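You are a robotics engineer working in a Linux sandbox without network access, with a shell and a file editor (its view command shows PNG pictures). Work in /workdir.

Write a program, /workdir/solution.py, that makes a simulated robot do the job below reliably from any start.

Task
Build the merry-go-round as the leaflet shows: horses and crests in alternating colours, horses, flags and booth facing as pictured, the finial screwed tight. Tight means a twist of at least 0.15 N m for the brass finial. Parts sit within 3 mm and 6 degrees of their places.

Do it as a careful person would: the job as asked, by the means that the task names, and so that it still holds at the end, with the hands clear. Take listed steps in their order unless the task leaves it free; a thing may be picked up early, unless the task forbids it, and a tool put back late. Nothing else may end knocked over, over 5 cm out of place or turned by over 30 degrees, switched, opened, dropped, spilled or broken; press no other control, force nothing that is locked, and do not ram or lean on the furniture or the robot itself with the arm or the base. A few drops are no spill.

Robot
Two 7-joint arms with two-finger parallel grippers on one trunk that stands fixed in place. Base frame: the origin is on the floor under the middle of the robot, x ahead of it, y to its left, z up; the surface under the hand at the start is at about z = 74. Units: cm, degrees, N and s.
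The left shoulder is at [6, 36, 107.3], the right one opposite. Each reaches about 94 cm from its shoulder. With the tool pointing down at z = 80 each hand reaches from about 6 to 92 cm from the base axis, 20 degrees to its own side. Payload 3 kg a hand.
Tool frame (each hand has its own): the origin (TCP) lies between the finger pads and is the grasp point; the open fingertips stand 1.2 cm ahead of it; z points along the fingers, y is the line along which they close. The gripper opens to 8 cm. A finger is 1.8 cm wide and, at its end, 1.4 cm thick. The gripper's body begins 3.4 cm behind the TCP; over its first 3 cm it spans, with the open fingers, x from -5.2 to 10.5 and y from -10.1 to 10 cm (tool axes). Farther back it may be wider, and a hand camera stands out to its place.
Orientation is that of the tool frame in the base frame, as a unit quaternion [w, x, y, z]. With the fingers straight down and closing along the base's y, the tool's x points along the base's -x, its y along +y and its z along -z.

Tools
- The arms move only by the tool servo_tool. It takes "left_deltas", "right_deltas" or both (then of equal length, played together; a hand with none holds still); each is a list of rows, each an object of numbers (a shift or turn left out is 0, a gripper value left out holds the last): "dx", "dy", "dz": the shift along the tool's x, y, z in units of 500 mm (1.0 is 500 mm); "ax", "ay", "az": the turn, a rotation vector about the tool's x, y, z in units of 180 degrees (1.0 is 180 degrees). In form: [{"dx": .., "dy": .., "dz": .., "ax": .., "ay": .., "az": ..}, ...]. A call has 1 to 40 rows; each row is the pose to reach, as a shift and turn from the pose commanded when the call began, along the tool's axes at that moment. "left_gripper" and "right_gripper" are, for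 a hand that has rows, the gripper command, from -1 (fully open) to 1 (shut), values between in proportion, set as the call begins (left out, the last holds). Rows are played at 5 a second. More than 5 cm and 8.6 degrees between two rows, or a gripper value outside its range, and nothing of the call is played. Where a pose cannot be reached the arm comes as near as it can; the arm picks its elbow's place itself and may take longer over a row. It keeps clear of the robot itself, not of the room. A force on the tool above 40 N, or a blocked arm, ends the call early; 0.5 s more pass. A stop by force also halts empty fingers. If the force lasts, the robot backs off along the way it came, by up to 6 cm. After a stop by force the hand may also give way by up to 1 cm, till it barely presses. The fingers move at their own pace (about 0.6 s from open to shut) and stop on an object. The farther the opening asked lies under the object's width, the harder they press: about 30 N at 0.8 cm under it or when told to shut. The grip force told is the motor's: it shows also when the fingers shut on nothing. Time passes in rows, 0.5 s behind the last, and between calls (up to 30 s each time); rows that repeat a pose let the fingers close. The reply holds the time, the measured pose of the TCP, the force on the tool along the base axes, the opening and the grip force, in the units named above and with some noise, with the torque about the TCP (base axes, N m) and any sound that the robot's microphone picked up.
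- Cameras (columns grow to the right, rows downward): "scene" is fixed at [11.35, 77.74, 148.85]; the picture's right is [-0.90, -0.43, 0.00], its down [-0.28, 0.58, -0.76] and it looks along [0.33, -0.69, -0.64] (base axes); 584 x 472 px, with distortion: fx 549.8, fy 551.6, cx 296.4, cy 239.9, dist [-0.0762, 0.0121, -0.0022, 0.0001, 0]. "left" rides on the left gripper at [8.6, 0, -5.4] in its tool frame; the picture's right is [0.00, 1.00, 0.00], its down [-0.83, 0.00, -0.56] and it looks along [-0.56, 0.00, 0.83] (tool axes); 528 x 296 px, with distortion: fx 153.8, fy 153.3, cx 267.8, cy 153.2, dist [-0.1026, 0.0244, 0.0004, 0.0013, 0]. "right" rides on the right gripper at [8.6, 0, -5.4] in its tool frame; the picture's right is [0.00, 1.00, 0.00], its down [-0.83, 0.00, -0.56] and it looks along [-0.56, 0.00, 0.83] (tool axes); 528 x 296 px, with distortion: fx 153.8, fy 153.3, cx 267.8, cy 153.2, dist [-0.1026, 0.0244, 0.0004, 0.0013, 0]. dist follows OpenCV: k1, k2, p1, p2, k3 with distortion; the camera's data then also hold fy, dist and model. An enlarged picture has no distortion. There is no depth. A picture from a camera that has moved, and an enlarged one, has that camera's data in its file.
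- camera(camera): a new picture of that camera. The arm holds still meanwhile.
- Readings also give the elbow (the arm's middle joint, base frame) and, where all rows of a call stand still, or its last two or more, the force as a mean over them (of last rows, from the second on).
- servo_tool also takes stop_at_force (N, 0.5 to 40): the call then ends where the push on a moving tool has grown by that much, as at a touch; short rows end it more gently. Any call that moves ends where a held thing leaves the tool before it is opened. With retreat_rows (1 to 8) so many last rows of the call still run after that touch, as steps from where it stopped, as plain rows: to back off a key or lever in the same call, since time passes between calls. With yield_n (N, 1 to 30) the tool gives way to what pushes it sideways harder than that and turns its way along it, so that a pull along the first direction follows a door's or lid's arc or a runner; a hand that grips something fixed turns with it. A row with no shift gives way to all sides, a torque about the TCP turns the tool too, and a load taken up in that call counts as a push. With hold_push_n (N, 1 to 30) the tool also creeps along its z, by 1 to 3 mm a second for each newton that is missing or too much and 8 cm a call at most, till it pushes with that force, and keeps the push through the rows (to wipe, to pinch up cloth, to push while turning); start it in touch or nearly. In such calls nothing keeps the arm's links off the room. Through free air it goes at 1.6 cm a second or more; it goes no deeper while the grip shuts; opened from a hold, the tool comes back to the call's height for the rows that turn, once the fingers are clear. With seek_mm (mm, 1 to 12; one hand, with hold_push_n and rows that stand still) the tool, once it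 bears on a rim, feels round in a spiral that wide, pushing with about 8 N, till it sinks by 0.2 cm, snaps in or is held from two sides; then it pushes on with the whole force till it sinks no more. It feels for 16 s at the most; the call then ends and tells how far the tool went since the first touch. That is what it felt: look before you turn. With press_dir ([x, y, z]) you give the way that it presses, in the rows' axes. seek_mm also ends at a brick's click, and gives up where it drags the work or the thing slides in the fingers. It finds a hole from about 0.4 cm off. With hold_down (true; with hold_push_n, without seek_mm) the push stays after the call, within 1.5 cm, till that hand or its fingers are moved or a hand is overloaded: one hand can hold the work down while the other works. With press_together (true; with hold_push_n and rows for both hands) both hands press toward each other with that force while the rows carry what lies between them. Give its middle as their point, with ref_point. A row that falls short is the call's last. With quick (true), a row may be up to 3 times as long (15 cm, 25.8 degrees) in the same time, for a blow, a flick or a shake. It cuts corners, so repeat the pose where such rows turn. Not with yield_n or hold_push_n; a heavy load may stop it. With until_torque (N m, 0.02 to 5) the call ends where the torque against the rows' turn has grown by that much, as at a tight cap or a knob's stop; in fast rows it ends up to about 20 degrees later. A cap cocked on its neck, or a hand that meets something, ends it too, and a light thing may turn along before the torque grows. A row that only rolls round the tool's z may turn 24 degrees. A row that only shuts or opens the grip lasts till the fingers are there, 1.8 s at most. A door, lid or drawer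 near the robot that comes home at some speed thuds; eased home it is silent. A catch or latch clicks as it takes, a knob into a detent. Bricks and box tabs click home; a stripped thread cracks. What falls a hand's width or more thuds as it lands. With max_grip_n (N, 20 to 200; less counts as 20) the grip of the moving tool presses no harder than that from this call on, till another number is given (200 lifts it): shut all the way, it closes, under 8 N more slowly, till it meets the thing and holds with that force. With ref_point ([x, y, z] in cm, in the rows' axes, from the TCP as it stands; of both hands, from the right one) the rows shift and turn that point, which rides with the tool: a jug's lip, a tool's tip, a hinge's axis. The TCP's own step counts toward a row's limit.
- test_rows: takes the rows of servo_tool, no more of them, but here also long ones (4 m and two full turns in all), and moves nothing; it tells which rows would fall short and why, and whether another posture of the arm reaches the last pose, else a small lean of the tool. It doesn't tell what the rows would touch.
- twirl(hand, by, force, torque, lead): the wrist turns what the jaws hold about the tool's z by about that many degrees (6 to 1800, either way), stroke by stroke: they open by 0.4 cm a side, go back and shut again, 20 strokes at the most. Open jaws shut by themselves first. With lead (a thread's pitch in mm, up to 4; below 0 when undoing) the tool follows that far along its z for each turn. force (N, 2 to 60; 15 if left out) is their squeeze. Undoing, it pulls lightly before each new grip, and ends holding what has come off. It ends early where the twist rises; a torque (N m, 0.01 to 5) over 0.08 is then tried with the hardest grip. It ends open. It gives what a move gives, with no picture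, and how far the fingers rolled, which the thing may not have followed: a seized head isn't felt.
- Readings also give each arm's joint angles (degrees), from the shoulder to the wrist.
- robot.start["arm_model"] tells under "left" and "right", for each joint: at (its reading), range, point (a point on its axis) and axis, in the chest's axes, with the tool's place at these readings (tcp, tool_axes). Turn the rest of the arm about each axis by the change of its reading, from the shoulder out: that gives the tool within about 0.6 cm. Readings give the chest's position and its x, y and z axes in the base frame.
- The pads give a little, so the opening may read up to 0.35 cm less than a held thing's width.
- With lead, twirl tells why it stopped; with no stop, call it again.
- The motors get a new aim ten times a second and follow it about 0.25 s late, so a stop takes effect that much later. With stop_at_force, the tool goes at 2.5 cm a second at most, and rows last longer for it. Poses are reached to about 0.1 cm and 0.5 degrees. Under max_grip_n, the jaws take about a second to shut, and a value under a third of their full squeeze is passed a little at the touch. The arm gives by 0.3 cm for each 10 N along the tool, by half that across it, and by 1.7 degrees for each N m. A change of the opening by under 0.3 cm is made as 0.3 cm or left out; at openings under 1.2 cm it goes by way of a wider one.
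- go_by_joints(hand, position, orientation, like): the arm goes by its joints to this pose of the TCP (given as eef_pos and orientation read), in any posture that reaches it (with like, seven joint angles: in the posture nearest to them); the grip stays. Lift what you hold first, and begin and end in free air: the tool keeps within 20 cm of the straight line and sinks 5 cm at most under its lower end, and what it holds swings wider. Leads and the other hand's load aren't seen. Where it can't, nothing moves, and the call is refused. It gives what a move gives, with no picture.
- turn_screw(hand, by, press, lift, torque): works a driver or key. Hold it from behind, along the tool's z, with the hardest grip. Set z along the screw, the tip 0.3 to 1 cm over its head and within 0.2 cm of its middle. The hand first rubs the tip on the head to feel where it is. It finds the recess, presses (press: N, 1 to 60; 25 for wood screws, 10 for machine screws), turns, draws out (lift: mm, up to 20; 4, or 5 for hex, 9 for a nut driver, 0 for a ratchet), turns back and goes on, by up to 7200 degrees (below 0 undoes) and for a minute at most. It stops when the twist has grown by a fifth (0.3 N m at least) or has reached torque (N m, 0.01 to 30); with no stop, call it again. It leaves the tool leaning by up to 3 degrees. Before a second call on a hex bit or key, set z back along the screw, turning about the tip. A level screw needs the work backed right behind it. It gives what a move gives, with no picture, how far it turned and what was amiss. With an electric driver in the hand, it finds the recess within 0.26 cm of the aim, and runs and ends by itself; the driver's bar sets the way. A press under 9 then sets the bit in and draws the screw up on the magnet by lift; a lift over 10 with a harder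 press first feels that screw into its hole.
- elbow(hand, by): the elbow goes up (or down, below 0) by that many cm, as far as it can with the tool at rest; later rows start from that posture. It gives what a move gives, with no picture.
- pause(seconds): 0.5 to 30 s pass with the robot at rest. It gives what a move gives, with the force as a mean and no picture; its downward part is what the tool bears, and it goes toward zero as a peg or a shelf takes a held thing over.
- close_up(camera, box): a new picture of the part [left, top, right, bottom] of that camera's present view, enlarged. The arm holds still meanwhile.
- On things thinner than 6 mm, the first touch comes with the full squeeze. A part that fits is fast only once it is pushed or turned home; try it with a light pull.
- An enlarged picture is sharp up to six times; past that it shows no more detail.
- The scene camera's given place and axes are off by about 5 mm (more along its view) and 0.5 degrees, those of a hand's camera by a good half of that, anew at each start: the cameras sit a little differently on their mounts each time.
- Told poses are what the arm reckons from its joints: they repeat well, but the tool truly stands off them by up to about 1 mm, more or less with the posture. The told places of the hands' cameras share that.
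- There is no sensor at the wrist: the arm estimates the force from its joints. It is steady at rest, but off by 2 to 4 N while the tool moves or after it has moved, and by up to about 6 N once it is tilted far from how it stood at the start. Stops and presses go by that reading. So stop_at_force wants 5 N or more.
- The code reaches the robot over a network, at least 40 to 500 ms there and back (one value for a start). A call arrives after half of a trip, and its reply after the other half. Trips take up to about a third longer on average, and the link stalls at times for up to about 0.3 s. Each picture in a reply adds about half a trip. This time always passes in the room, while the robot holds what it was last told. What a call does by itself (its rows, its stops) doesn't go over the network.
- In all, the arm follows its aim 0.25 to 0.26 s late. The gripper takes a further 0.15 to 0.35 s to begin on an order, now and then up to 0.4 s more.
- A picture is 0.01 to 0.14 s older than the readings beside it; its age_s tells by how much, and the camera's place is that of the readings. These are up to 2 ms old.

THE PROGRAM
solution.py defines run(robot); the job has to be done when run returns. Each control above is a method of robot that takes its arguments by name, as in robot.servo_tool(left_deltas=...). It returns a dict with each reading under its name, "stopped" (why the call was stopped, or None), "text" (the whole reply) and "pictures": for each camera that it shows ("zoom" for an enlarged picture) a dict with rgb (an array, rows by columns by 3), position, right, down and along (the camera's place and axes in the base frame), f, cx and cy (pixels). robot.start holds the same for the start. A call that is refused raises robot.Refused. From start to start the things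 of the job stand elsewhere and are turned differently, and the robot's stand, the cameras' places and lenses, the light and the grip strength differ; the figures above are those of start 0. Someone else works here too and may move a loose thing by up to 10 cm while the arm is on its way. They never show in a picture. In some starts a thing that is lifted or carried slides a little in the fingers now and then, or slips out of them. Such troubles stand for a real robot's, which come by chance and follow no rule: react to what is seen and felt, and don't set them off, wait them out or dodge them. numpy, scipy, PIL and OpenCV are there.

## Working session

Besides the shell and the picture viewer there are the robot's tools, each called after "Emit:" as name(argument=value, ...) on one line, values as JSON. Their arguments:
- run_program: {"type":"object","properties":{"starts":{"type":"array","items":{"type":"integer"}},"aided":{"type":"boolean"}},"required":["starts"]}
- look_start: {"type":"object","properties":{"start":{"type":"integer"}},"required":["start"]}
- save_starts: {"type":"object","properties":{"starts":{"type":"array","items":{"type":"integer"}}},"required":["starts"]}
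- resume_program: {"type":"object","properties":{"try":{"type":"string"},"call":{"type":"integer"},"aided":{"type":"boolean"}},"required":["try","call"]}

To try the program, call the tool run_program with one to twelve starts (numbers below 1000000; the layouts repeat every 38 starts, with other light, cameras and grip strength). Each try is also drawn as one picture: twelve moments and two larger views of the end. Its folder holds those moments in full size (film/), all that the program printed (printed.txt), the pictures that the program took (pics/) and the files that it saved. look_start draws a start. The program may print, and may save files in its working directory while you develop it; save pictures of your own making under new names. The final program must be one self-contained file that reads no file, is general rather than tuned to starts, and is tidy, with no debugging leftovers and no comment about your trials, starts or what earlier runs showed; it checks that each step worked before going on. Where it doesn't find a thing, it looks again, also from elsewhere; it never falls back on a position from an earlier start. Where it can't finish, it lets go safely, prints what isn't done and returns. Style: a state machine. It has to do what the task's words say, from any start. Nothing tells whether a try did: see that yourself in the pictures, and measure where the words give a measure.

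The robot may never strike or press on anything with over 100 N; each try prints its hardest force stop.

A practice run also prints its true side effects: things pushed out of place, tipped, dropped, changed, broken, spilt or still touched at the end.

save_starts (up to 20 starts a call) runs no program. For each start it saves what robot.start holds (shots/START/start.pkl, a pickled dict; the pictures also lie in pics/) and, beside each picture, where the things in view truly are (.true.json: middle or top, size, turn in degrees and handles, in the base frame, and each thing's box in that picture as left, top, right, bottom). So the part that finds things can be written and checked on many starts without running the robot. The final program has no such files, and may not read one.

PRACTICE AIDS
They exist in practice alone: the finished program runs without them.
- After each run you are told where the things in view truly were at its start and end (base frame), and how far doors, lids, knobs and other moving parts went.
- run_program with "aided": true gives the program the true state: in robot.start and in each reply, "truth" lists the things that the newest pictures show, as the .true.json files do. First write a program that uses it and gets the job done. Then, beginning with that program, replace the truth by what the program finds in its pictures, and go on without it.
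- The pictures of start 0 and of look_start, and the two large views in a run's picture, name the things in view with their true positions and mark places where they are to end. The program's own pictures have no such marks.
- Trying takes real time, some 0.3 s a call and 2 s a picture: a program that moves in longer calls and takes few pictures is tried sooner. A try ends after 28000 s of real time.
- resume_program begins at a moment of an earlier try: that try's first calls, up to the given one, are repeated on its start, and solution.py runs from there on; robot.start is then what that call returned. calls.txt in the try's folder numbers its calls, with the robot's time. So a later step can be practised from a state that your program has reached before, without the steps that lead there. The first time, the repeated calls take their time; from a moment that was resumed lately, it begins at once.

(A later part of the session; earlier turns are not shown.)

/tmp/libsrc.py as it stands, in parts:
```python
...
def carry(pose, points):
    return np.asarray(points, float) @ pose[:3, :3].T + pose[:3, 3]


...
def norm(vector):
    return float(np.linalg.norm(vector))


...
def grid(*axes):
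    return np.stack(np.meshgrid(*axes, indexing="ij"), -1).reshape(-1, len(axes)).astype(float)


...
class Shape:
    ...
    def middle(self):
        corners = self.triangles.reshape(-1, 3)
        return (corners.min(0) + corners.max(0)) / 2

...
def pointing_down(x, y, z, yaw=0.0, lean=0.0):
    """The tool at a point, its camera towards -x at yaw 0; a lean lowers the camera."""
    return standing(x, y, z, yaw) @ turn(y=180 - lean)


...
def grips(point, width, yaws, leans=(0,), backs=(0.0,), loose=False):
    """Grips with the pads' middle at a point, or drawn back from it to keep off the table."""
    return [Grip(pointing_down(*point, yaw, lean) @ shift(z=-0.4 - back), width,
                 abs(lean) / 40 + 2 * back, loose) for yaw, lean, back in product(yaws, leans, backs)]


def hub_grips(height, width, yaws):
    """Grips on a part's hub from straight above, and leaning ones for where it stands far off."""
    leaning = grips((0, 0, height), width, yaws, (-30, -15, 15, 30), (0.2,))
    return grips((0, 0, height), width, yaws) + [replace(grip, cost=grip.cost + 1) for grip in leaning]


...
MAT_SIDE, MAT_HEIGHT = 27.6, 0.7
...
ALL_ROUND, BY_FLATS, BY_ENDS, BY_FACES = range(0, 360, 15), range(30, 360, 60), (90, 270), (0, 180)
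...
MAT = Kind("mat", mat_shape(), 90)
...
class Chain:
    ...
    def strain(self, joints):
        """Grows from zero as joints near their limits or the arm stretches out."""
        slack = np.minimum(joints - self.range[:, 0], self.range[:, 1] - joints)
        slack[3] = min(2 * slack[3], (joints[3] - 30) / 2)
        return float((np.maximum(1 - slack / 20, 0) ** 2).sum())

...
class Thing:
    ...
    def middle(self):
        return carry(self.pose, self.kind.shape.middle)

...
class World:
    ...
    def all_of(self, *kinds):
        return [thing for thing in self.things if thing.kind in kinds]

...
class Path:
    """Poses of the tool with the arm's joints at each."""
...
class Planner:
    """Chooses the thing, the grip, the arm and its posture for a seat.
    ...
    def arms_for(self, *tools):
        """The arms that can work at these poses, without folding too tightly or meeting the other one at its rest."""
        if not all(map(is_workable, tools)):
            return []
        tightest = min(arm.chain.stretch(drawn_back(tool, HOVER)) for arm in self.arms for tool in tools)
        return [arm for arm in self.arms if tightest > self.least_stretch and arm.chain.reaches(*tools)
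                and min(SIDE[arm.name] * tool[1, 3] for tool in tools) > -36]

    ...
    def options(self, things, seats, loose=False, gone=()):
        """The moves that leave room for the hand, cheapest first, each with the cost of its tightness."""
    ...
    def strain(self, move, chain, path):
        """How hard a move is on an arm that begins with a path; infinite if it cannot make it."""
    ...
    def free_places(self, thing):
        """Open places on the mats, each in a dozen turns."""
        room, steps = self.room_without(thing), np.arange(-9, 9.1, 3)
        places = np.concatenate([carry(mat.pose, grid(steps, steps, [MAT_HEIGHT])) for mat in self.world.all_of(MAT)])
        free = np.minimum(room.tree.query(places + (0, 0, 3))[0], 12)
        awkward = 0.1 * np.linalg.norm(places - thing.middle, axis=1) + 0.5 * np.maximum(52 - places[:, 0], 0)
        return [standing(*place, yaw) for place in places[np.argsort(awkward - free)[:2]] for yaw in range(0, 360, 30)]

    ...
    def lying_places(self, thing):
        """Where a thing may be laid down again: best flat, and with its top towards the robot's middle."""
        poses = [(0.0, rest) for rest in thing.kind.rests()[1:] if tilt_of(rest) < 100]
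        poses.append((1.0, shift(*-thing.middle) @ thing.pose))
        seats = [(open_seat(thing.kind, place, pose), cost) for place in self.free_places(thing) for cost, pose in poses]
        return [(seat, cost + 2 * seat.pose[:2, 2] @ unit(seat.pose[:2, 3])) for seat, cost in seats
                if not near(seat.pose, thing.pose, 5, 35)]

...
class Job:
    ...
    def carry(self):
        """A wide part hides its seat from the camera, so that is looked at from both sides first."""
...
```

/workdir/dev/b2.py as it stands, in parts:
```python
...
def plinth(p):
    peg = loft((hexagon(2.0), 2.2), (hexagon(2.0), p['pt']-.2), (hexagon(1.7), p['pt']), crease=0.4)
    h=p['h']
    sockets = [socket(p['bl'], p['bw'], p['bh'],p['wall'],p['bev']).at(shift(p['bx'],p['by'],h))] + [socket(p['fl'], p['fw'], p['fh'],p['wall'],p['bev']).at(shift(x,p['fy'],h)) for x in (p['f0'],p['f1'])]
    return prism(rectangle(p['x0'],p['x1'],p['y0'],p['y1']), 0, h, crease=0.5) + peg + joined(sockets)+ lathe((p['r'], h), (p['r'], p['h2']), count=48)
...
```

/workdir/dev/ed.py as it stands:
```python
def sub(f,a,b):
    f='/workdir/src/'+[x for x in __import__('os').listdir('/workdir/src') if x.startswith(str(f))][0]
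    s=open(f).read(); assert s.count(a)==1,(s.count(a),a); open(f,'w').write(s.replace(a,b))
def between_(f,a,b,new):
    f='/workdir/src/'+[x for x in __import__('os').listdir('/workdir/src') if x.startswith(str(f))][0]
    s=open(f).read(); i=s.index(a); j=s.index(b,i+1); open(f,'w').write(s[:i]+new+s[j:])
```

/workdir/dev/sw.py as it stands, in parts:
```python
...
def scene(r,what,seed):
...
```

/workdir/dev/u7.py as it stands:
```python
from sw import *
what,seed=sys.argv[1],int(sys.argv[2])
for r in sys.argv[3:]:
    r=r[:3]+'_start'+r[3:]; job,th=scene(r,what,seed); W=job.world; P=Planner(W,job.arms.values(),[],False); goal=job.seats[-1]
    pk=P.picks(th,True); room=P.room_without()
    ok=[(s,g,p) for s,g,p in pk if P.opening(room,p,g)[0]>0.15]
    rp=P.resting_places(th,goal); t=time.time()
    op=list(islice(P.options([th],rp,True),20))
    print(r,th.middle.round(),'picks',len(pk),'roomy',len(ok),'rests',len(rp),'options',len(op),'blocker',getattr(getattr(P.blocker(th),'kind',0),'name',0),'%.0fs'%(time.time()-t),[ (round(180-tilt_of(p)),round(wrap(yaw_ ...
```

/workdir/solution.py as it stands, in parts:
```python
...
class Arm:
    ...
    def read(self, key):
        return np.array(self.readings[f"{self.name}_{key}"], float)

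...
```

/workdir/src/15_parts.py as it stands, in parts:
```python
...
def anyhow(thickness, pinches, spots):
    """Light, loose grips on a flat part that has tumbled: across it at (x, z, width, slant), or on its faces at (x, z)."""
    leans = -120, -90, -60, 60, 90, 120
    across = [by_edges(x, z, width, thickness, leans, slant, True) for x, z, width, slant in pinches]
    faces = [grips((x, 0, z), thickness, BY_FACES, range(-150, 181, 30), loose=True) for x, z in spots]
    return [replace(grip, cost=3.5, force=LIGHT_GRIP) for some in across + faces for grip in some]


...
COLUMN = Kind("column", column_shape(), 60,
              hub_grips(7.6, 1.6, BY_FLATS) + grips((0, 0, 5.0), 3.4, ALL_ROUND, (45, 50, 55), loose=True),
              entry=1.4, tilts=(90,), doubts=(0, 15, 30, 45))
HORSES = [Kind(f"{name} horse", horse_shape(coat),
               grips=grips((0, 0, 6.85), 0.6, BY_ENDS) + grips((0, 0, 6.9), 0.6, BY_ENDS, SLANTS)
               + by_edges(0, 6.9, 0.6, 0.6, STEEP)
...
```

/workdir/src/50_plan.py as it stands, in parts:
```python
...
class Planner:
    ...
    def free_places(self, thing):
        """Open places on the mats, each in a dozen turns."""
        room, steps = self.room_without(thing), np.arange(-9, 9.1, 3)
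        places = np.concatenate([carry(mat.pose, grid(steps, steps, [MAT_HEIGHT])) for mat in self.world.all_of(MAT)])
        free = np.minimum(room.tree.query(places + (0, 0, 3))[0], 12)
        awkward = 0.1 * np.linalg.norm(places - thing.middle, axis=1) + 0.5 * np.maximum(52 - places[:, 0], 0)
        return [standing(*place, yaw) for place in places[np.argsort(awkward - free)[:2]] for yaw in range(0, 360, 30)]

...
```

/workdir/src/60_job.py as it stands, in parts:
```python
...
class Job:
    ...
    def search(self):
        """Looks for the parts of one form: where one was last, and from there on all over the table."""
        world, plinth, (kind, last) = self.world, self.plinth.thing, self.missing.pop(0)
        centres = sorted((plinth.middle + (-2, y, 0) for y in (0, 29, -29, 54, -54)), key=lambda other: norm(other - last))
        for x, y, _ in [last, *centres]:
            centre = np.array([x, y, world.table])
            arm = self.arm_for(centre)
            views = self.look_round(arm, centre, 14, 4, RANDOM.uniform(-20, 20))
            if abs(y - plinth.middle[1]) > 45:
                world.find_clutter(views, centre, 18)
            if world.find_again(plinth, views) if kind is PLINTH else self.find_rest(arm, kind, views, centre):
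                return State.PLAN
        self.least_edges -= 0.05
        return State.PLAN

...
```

```bash
cd /workdir/dev; python - <<'E'
from ed import *
sub(15,'''              hub_grips(7.6, 1.6, BY_FLATS) + grips((0, 0, 5.0), 3.4, ALL_ROUND, (45, 50, 55), loose=True),
''','''              hub_grips(7.6, 1.6, BY_FLATS)
              + [grip for z in (5.0, 3.0, 1.0)
                 for grip in grips((0, 0, z), 3.4, range(0, 60, 15), (-90, -65, -55, -45, 45, 50, 55, 90), loose=True)],
''')
sub(15,'''    """Light, loose grips on a flat part that has tumbled: across it at (x, z, width, slant), or on its faces at (x, z)."""''','''    """Light, loose grips on a tumbled flat part: across it at (x, z, width, slant), or on its faces at (x, z)."""''')
sub(60,'''        centres = sorted((plinth.middle + (-2, y, 0) for y in (0, 29, -29, 54, -54)), key=lambda other: norm(other - last))
        for x, y, _ in [last, *centres]:''','''        centres = [plinth.middle + (-2, y, 0) for y in (0, 29, -29, 54, -54)]
        for x, y, _ in [last, *sorted(centres, key=lambda other: norm(other - last))]:''')
E
head -12 sim.py | cut -c1-200; (timeout 500 python sw.py column 1 042 > /tmp/a.txt & timeout 500 python sw.py column 1 041 > /tmp/b.txt; wait); cat /tmp/a.txt /tmp/b.txt
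```

```text
"""dry run with the real router: python sim.py RUN[:call] ..."""
from st import *
import os,lib
class Ref(Exception): pass
def setj(a,pose,j):
    a.aim=pose; r=a.readings; r[a.name+'_joint angles']=j; r[a.name+'_eef_pos']=pose[:3,3]; r[a.name+'_orientation']=np.roll(Rotation.from_matrix(pose[:3,:3]).as_quat(),1)
def play(a,poses,gap=None,**o):
    js=a.chain.trace(poses,a.joints)
    if gap is not None: a.readings[a.name+'_finger_gap']=gap
    if js is None: FLAGS.append('IK'); return 'fell short'
    setj(a,poses[-1],js[-1])
def act(a,c,**k): setj(a,rest_pose(a),np.array(k['like']))
042191 plinth [64. -2.] rel [ -2. -28.] top -27 NNNNG 9s
042192 plinth [67.  0.] rel [  2. -21.] top -158 NNNNG 8s
042193 plinth [55.  2.] rel [-11. -27.] top -79 NNNNG 11s
042194 plinth [59. -7.] rel [ -4. -14.] top -26 RsRsRsRsRsRsRsRsRsRGRGsG 88s
042196 plinth [58. -1.] rel [ -1. -14.] top -22 NNNNG 44s
042201 plinth [62. -2.] rel [ -2. -14.] top -31 NNNNG 25s
042202 plinth [60. -3.] rel [ -1. -28.] top 69 NNNNG 26s
042208 plinth [58.  9.] rel [  0. -24.] top -171 NNNNG 9s
042227 plinth [60.  4.] rel [ -1. -27.] top -35 LNNNG 14s
column Rs NNNNG NNNNG NNNNG RsRsRsRsRsRsRsRsRsRGRGsG NNNNG Ls NNNNG NNNNG NNNNG LLs LNNNG
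041203 plinth [58.  7.] rel [ -6. -26.] top 14 NNNNG 8s
041205 plinth [58.  0.] rel [  2. -13.] top 24 NNNNG 16s
041207 plinth [56.  8.] rel [  5. -13.] top -179 NNNNG 51s
041216 plinth [53.  3.] rel [  1. -13.] top -3 RsRsRsRsRsRsRsRsRsRGRGsG 100s
041217 plinth [57. 10.] rel [ -3. -24.] top -73 NNNNG 16s
041220 plinth [62.  3.] rel [ -4. -23.] top -93 NNNNG 8s
041222 plinth [ 53. -10.] rel [ -7. -31.] top -14 NNNNG 11s
column NNNNG NNNNG NNNNG RsRsRsRsRsRsRsRsRsRGRGsG NNNNG Rs Rs NNNNG Rs NNNNG Rs Rs
```

```bash
cd /workdir/dev; python u7.py column 1 042191 042192 042193 042202 042208 041203 041220 2>&1 | cut -c1-250; cat u5.py | head -30; python u5.py column:1:042191 column:1:042192 column:1:042208 column:1:041220 2>&1 | tail -3
```

```text
042_start191 [ 62. -30.  76.] picks 84 roomy 4 rests 120 options 0 blocker 0 1s [(0, 153), (0, 153), (0, -27), (0, -27)] []
042_start192 [ 69. -21.  76.] picks 84 roomy 9 rests 120 options 0 blocker 0 1s [(0, 22), (25, 22), (35, 22), (0, 22)] []
042_start193 [ 44. -26.  76.] picks 84 roomy 3 rests 120 options 0 blocker 0 1s [(0, 101), (25, 101), (0, -79)] []
042_start202 [ 58. -30.  76.] picks 84 roomy 3 rests 120 options 0 blocker 0 6s [(0, -111), (0, -111), (0, 69)] []
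042_start208 [ 59. -15.  76.] picks 84 roomy 2 rests 120 options 0 blocker 0 1s [(0, 9), (0, -171)] []
041_start203 [ 52. -19.  76.] picks 84 roomy 2 rests 120 options 0 blocker 0 1s [(0, -166), (0, 14)] []
041_start220 [ 58. -20.  76.] picks 84 roomy 10 rests 120 options 0 blocker 0 1s [(0, 87), (25, 87), (0, 87), (25, 87)] []
from sw import *
import cv2
from p4 import desc
ims=[]
for a in sys.argv[1:]:
    what,seed,r=a.split(':'); job,th=scene(r[:3]+'_start'+r[3:],what,int(seed)); W=job.world; c=(th.middle+job.plinth.thing.middle)/2
    im=np.full((420,420,3),255,np.uint8)
    for t in W.things:
        if t.kind is MAT: continue
        s=t.skin; s=s[s[:,2]<W.table+16]; px=(210+(c-s)[:,1::-1]*10).astype(int)
        for (u,v),z in zip(px,s[:,2]): cv2.circle(im,(int(u),int(v)),1,(255,0,0) if t is th else (0,0,200) if z>W.table+4 else (0,160,0),-1)
    ims.append(im)
    P=Planner(W,job.arms.values(),[],True); rows=[]
    for st,g,p in P.picks(th,True):
        sp,gap=P.opening(P.room_without(),p,g); rows.append((round(float(sp),2),desc(p),g.width))
    print(a,len(rows),sorted(set(rows),reverse=True)[:3])
mont(ims,4,1,'/workdir/pics/a.png',sys.argv[1:])
column:1:042192 84 [(0.51, 'y22 l-0', 3.4), (0.51, 'y-158 l-0', 3.4), (0.44, 'y-158 l35', 3.4)]
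column:1:042208 84 [(0.41, 'y9 l-0', 3.4), (0.41, 'y-171 l-0', 3.4), (0.01, 'y9 l-0', 3.4)]
column:1:041220 84 [(0.82, 'y87 l-0', 3.4), (0.82, 'y-93 l-0', 3.4), (0.8, 'y87 l-0', 3.4)]
```

```bash
cd /workdir/dev; python - <<'E'
from ed import *
sub(50,'''        """Open places on the mats, each in a dozen turns."""
        room, steps = self.room_without(thing), np.arange(-9, 9.1, 3)
        places = np.concatenate([carry(mat.pose, grid(steps, steps, [MAT_HEIGHT])) for mat in self.world.all_of(MAT)])
        free = np.minimum(room.tree.query(places + (0, 0, 3))[0], 12)
        awkward = 0.1 * np.linalg.norm(places - thing.middle, axis=1) + 0.5 * np.maximum(52 - places[:, 0], 0)
''','''        """Open places on the mats that one arm reaches along with a thing, each in a dozen turns."""
        room, steps = self.room_without(thing), np.arange(-9, 9.1, 3)
        places = np.concatenate([carry(mat.pose, grid(steps, steps, [MAT_HEIGHT])) for mat in self.world.all_of(MAT)])
        free = np.minimum(room.tree.query(places + (0, 0, 3))[0], 12)
        awkward = 0.1 * np.linalg.norm(places - thing.middle, axis=1) + 0.5 * np.maximum(52 - places[:, 0], 0)
        awkward += [20 * (not self.arms_for(pointing_down(*place), pointing_down(*thing.middle))) for place in places]
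''')
E
(timeout 500 python sw.py column 1 042 > /tmp/a.txt & timeout 500 python sw.py column 1 041 > /tmp/b.txt; wait); cat /tmp/a.txt /tmp/b.txt
```

```text
042191 plinth [64. -2.] rel [ -2. -28.] top -27 NNNNG 11s
042193 plinth [55.  2.] rel [-11. -27.] top -79 NNNNG 9s
042194 plinth [59. -7.] rel [ -4. -14.] top -26 RsRsRsRsRsRsRsRsRsRGRGsG 78s
042196 plinth [58. -1.] rel [ -1. -14.] top -22 NNNNG 38s
042201 plinth [62. -2.] rel [ -2. -14.] top -31 NNNNG 25s
042202 plinth [60. -3.] rel [ -1. -28.] top 69 NNNNG 30s
042208 plinth [58.  9.] rel [  0. -24.] top -171 NNNNG 10s
042227 plinth [60.  4.] rel [ -1. -27.] top -35 LNNNG 12s
column Rs NNNNG Rs NNNNG RsRsRsRsRsRsRsRsRsRGRGsG NNNNG Ls NNNNG NNNNG NNNNG LLs LNNNG
041203 plinth [58.  7.] rel [ -6. -26.] top 14 NNNNG 9s
041205 plinth [58.  0.] rel [  2. -13.] top 24 NNNNG 17s
041207 plinth [56.  8.] rel [  5. -13.] top -179 NNNNG 44s
041216 plinth [53.  3.] rel [  1. -13.] top -3 RsRsRsRsRsRsRsRsRsRGRGsG 88s
041217 plinth [57. 10.] rel [ -3. -24.] top -73 NNNNG 14s
041220 plinth [62.  3.] rel [ -4. -23.] top -93 NNNNG 8s
041222 plinth [ 53. -10.] rel [ -7. -31.] top -14 NNNNG 16s
column NNNNG NNNNG NNNNG RsRsRsRsRsRsRsRsRsRGRGsG NNNNG Rs Rs NNNNG Rs NNNNG Rs Rs
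```

```bash
cd /workdir/dev; cat sim.py | sed -n 12,60p | cut -c1-220; cat > u8.py <<'E'
from sw import *
what,seed=sys.argv[1],int(sys.argv[2])
for r in sys.argv[3:]:
    r=r[:3]+'_start'+r[3:]; job,th=scene(r,what,seed); W=job.world; P=Planner(W,job.arms.values(),[],False); goal=job.seats[-1]
    fp=P.free_places(th)[::12]; lp=P.lying_places(th); op=list(islice(P.options([th],lp,True),20))
    print(r,th.middle.round(),'plinth',job.plinth.thing.middle.round(),'places',[(p[:2,3].round(),round(float(P.room_without(th).tree.query(p[:3,3]+(0,0,3))[0]),1)) for p in fp],len(lp),len(op),[P.strain(m,a.chain,Path([a.aim],[a.joints])) for m,_ in op[:3] for a in job.arms.values()])
E
python u8.py column 1 042191 042193 042202 042208 041203 041220 2>&1 | cut -c1-250;python u5.py column:1:042191 column:1:042194 column:1:042208 column:1:041220 >/dev/null 2>&1
```

```text
def act(a,c,**k): setj(a,rest_pose(a),np.array(k['like']))
Arm.play=play; Arm.act=act; Arm.can_follow=lambda a,p:True
FLAGS=[]; MAXATT=9
def perform(job,m):
    a=m.arm; job.move=m; th=m.thing; th.pose=m.start
    if not job.hover(m.pick): return 'nohover'
    if a.move(m.pick,step=1): return 'nopick'
    if not m.grip.width: FLAGS.append("drag"); return "nodrag" if a.move(m.place,raised(m.place,0.6),drawn_back(m.place,6)) else None
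    a.readings[a.name+'_finger_gap']=m.grip.width; a.take(th,inv(m.grip.pose)); bad=None
    if a.move(raised(a.aim,3),step=1): bad='nolift'
    elif not job.get_to(a,job.over_seat(m.seat.entry+2.5)): bad='nocarry'
    elif a.move(job.over_seat(0),step=1): bad='noplace'
    a.load=None; th.pass_to(None)
    if bad: th.pose=m.start; setj(a,rest_pose(a),rest_postures(a)[0]); return bad
    a.readings[a.name+'_finger_gap']=m.ajar
    if a.move(drawn_back(a.aim,HOVER),step=1): FLAGS.append('noback')
def simrun(job,quiet=True):
    W=job.world; out=[]; job.is_tight=True; job.failed=[]; job.robot=type('R',(),dict(Refused=Ref))
    for s in job.seats: s.attempts=0; s.__dict__.setdefault('pinches',0)
    for n in range(80):
        seat=job.next_seat()
        if seat is None: break
        if not job.free(seat.kind): W.add(seat.kind,seat.pose); out.append('unseen '+seat.kind.name); continue
        t=time.time(); seat.attempts+=1; m=next(filter(None,job.moves_for(seat)),None); text=show(m,t); FLAGS.clear()
        if m:
            for o in job.seats:
                if o.thing is m.thing: o.vacate()
        bad=m and perform(job,m)
        if not quiet or m is None or bad or FLAGS or (m.seat is not seat and m.thing.kind is not PLINTH) or m.cost>6 or time.time()-t>25:
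            out.append(('' if m is None or m.seat is seat else 'SEAT ' if m.seat in job.seats else 'REST%d '%tilt_of(m.seat.pose))+(seat.kind.name+' ' if m is None else '')+text+(' !'+bad if bad else '')+''.join(' !'+f f
        if m is None: seat.attempts+=2; job.failed=[]
        if seat.attempts>MAXATT: job.free(seat.kind)[-1].pose=seat.pose; out.append('GIVEUP'); continue
        if bad: job.failed.append((m.arm,m.pick))
        elif m: m.thing.pose=m.seat.pose if m.seat.base or m.thing.kind is PLINTH else land(W,m.thing,m.seat.pose)
    return out
if __name__=='__main__':
  for arg in sys.argv[1:]:
    a,_,n=arg.partition(':')
    for d in sorted(glob.glob('/workdir/runs/'+a+('' if n else '*'))):
        r=d.split('/')[-1]; f=sorted(glob.glob(d+'/st/*_PLAN.pkl'))
        if not f: continue
        job=loadstate(r,int(n or os.path.basename(f[0])[:4]))
        for s,l in zip(job.seats[-3:],(BOOTH_SEAT,*FLAG_SEATS)): s.local=l
        t=time.time(); p=job.plinth.thing.middle[:2].round(); out=simrun(job,not n)
        print(r[:3]+r[9:],p,'%.0fs'%(time.time()-t),'; '.join(out).replace('white ','').replace('brown ','').replace('blue ','').replace('teal ',''),flush=True)
042_start191 [ 62. -30.  76.] plinth [64. -2. 77.] places [(array([ 61., -29.]), 6.5), (array([ 61., -32.]), 5.2)] 38 0 []
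042_start193 [ 44. -26.  76.] plinth [55.  2. 77.] places [(array([63., 38.]), 13.8), (array([60., 38.]), 11.8)] 48 0 []
042_start202 [ 58. -30.  76.] plinth [60. -3. 77.] places [(array([ 58., -28.]), 4.3), (array([ 58., -31.]), 4.1)] 39 0 []
042_start208 [ 59. -15.  76.] plinth [58.  9. 77.] places [(array([ 58., -18.]), 6.8), (array([ 64., -18.]), 7.0)] 42 0 []
041_start203 [ 52. -19.  76.] plinth [58.  7. 77.] places [(array([67., 42.]), 13.9), (array([64., 43.]), 11.8)] 48 0 []
041_start220 [ 58. -20.  76.] plinth [62.  3. 77.] places [(array([77., 45.]), 13.8), (array([74., 45.]), 11.7)] 48 0 []
```

View /workdir/pics/a.png

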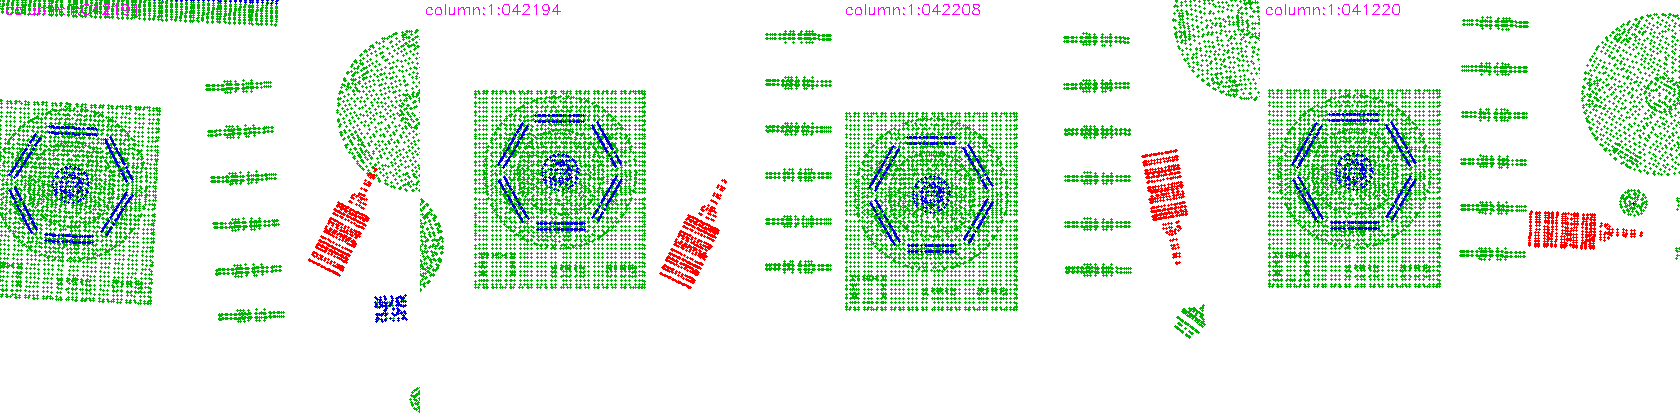

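```bash
cd /workdir/dev; python - <<'E'
from ed import *
sub(15,'''              + [grip for z in (5.0, 3.0, 1.0)
                 for grip in grips((0, 0, z), 3.4, range(0, 60, 15), (-90, -65, -55, -45, 45, 50, 55, 90), loose=True)],
''','''              + grips((0, 0, 5.0), 3.4, range(0, 60, 15), (-65, -55, -45, 45, 55), loose=True)
              + [grip for z in (5.0, 3.0, 1.0) for grip in grips((0, 0, z), 3.4, ALL_ROUND, (-90, 90), loose=True)],
''')
E
cat u6.py | cut -c1-200; python u6.py column:1:042194 | cut -c1-160 | head -8
```

```text
from sw import *
import sim
from p4 import desc
_p=sim.perform
def perf(job,m):
    print('  ',m.thing.kind.name,'D' if not m.grip.width else 'w%.1f'%m.grip.width,(m.thing.middle-job.plinth.thing.middle)[:2].round(),'>',(carry(m.seat.pose,m.thing.kind.shape.middle)-job.plinth.thi
sim.perform=perf
for a in sys.argv[1:]:
    what,seed,r=a.split(':'); job,th=scene(r[:3]+'_start'+r[3:],what,int(seed)); W=job.world
    print(a); sim.MAXATT=5; simrun(job,False)
column:1:042194
   brown horse w0.6 [-1. -5.] > [ 7. 21.] y60 l-0 r c2.0
   column w3.4 [ -4. -14.] > [11. 36.] y-26 l-0 l c2.1
   brown horse w0.6 [ 7. 21.] > [-1. -5.] y1 l-0 r c2.1
   column w3.4 [11. 36.] > [11. 36.] y30 l-25 l c4.0
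   column w1.6 [11. 36.] > [2. 0.] y30 l-0 l c2.7
```

```bash
cd /workdir/dev; (timeout 560 python sw.py column 1 042 > /tmp/a.txt & timeout 560 python sw.py column 1 041 > /tmp/b.txt; wait); cat /tmp/a.txt /tmp/b.txt
```

```text
042191 plinth [64. -2.] rel [ -2. -28.] top -27 LLRs 7s
042194 plinth [59. -7.] rel [ -4. -14.] top -26 RLsRs 14s
042196 plinth [58. -1.] rel [ -1. -14.] top -22 NNNNG 23s
042201 plinth [62. -2.] rel [ -2. -14.] top -31 NNNNG 25s
042226 plinth [67.  4.] rel [  1. -28.] top -89 LLLRs 7s
042227 plinth [60.  4.] rel [ -1. -27.] top -35 LLRs 7s
column Rs LLRs Rs LRs RLsRs NNNNG LRs NNNNG LRs LRs LLLRs LLRs
041207 plinth [56.  8.] rel [  5. -13.] top -179 NNNNG 27s
041216 plinth [53.  3.] rel [  1. -13.] top -3 RLsRs 16s
041222 plinth [ 53. -10.] rel [ -7. -31.] top -14 NNNNG 8s
column LRs LRs NNNNG RLsRs LRs Rs Rs LRs Rs NNNNG Rs Rs
```

```bash
cd /workdir; cat > dev/cfg.txt <<'E'
{'limit':3600,'skip':12,'drops':{228:{7:0.5,10:0.6},229:{7:0.3,13:0.5},230:{9:0.7,14:0.4},231:{11:0.5,12:0.7},232:{7:0.7,18:0.5},233:{3:0.6,13:0.8},234:{10:0.3,14:0.7},235:{6:0.7,12:0.5},236:{9:0.5,19:0.7},237:{7:0.15,11:0.8},238:{13:0.6,14:0.6},239:{5:0.5,17:0.6}}}
E
cat src/*.py dev/tail.py > solution.py; python -c "import ast;ast.parse(open('solution.py').read())"; python -m pyflakes src/*.py 2>&1 | head -0; df -h /workdir | tail -1; du -sh runs
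```

```text
/dev/vda        252G   20G   62G  24% /
18G	runs
```

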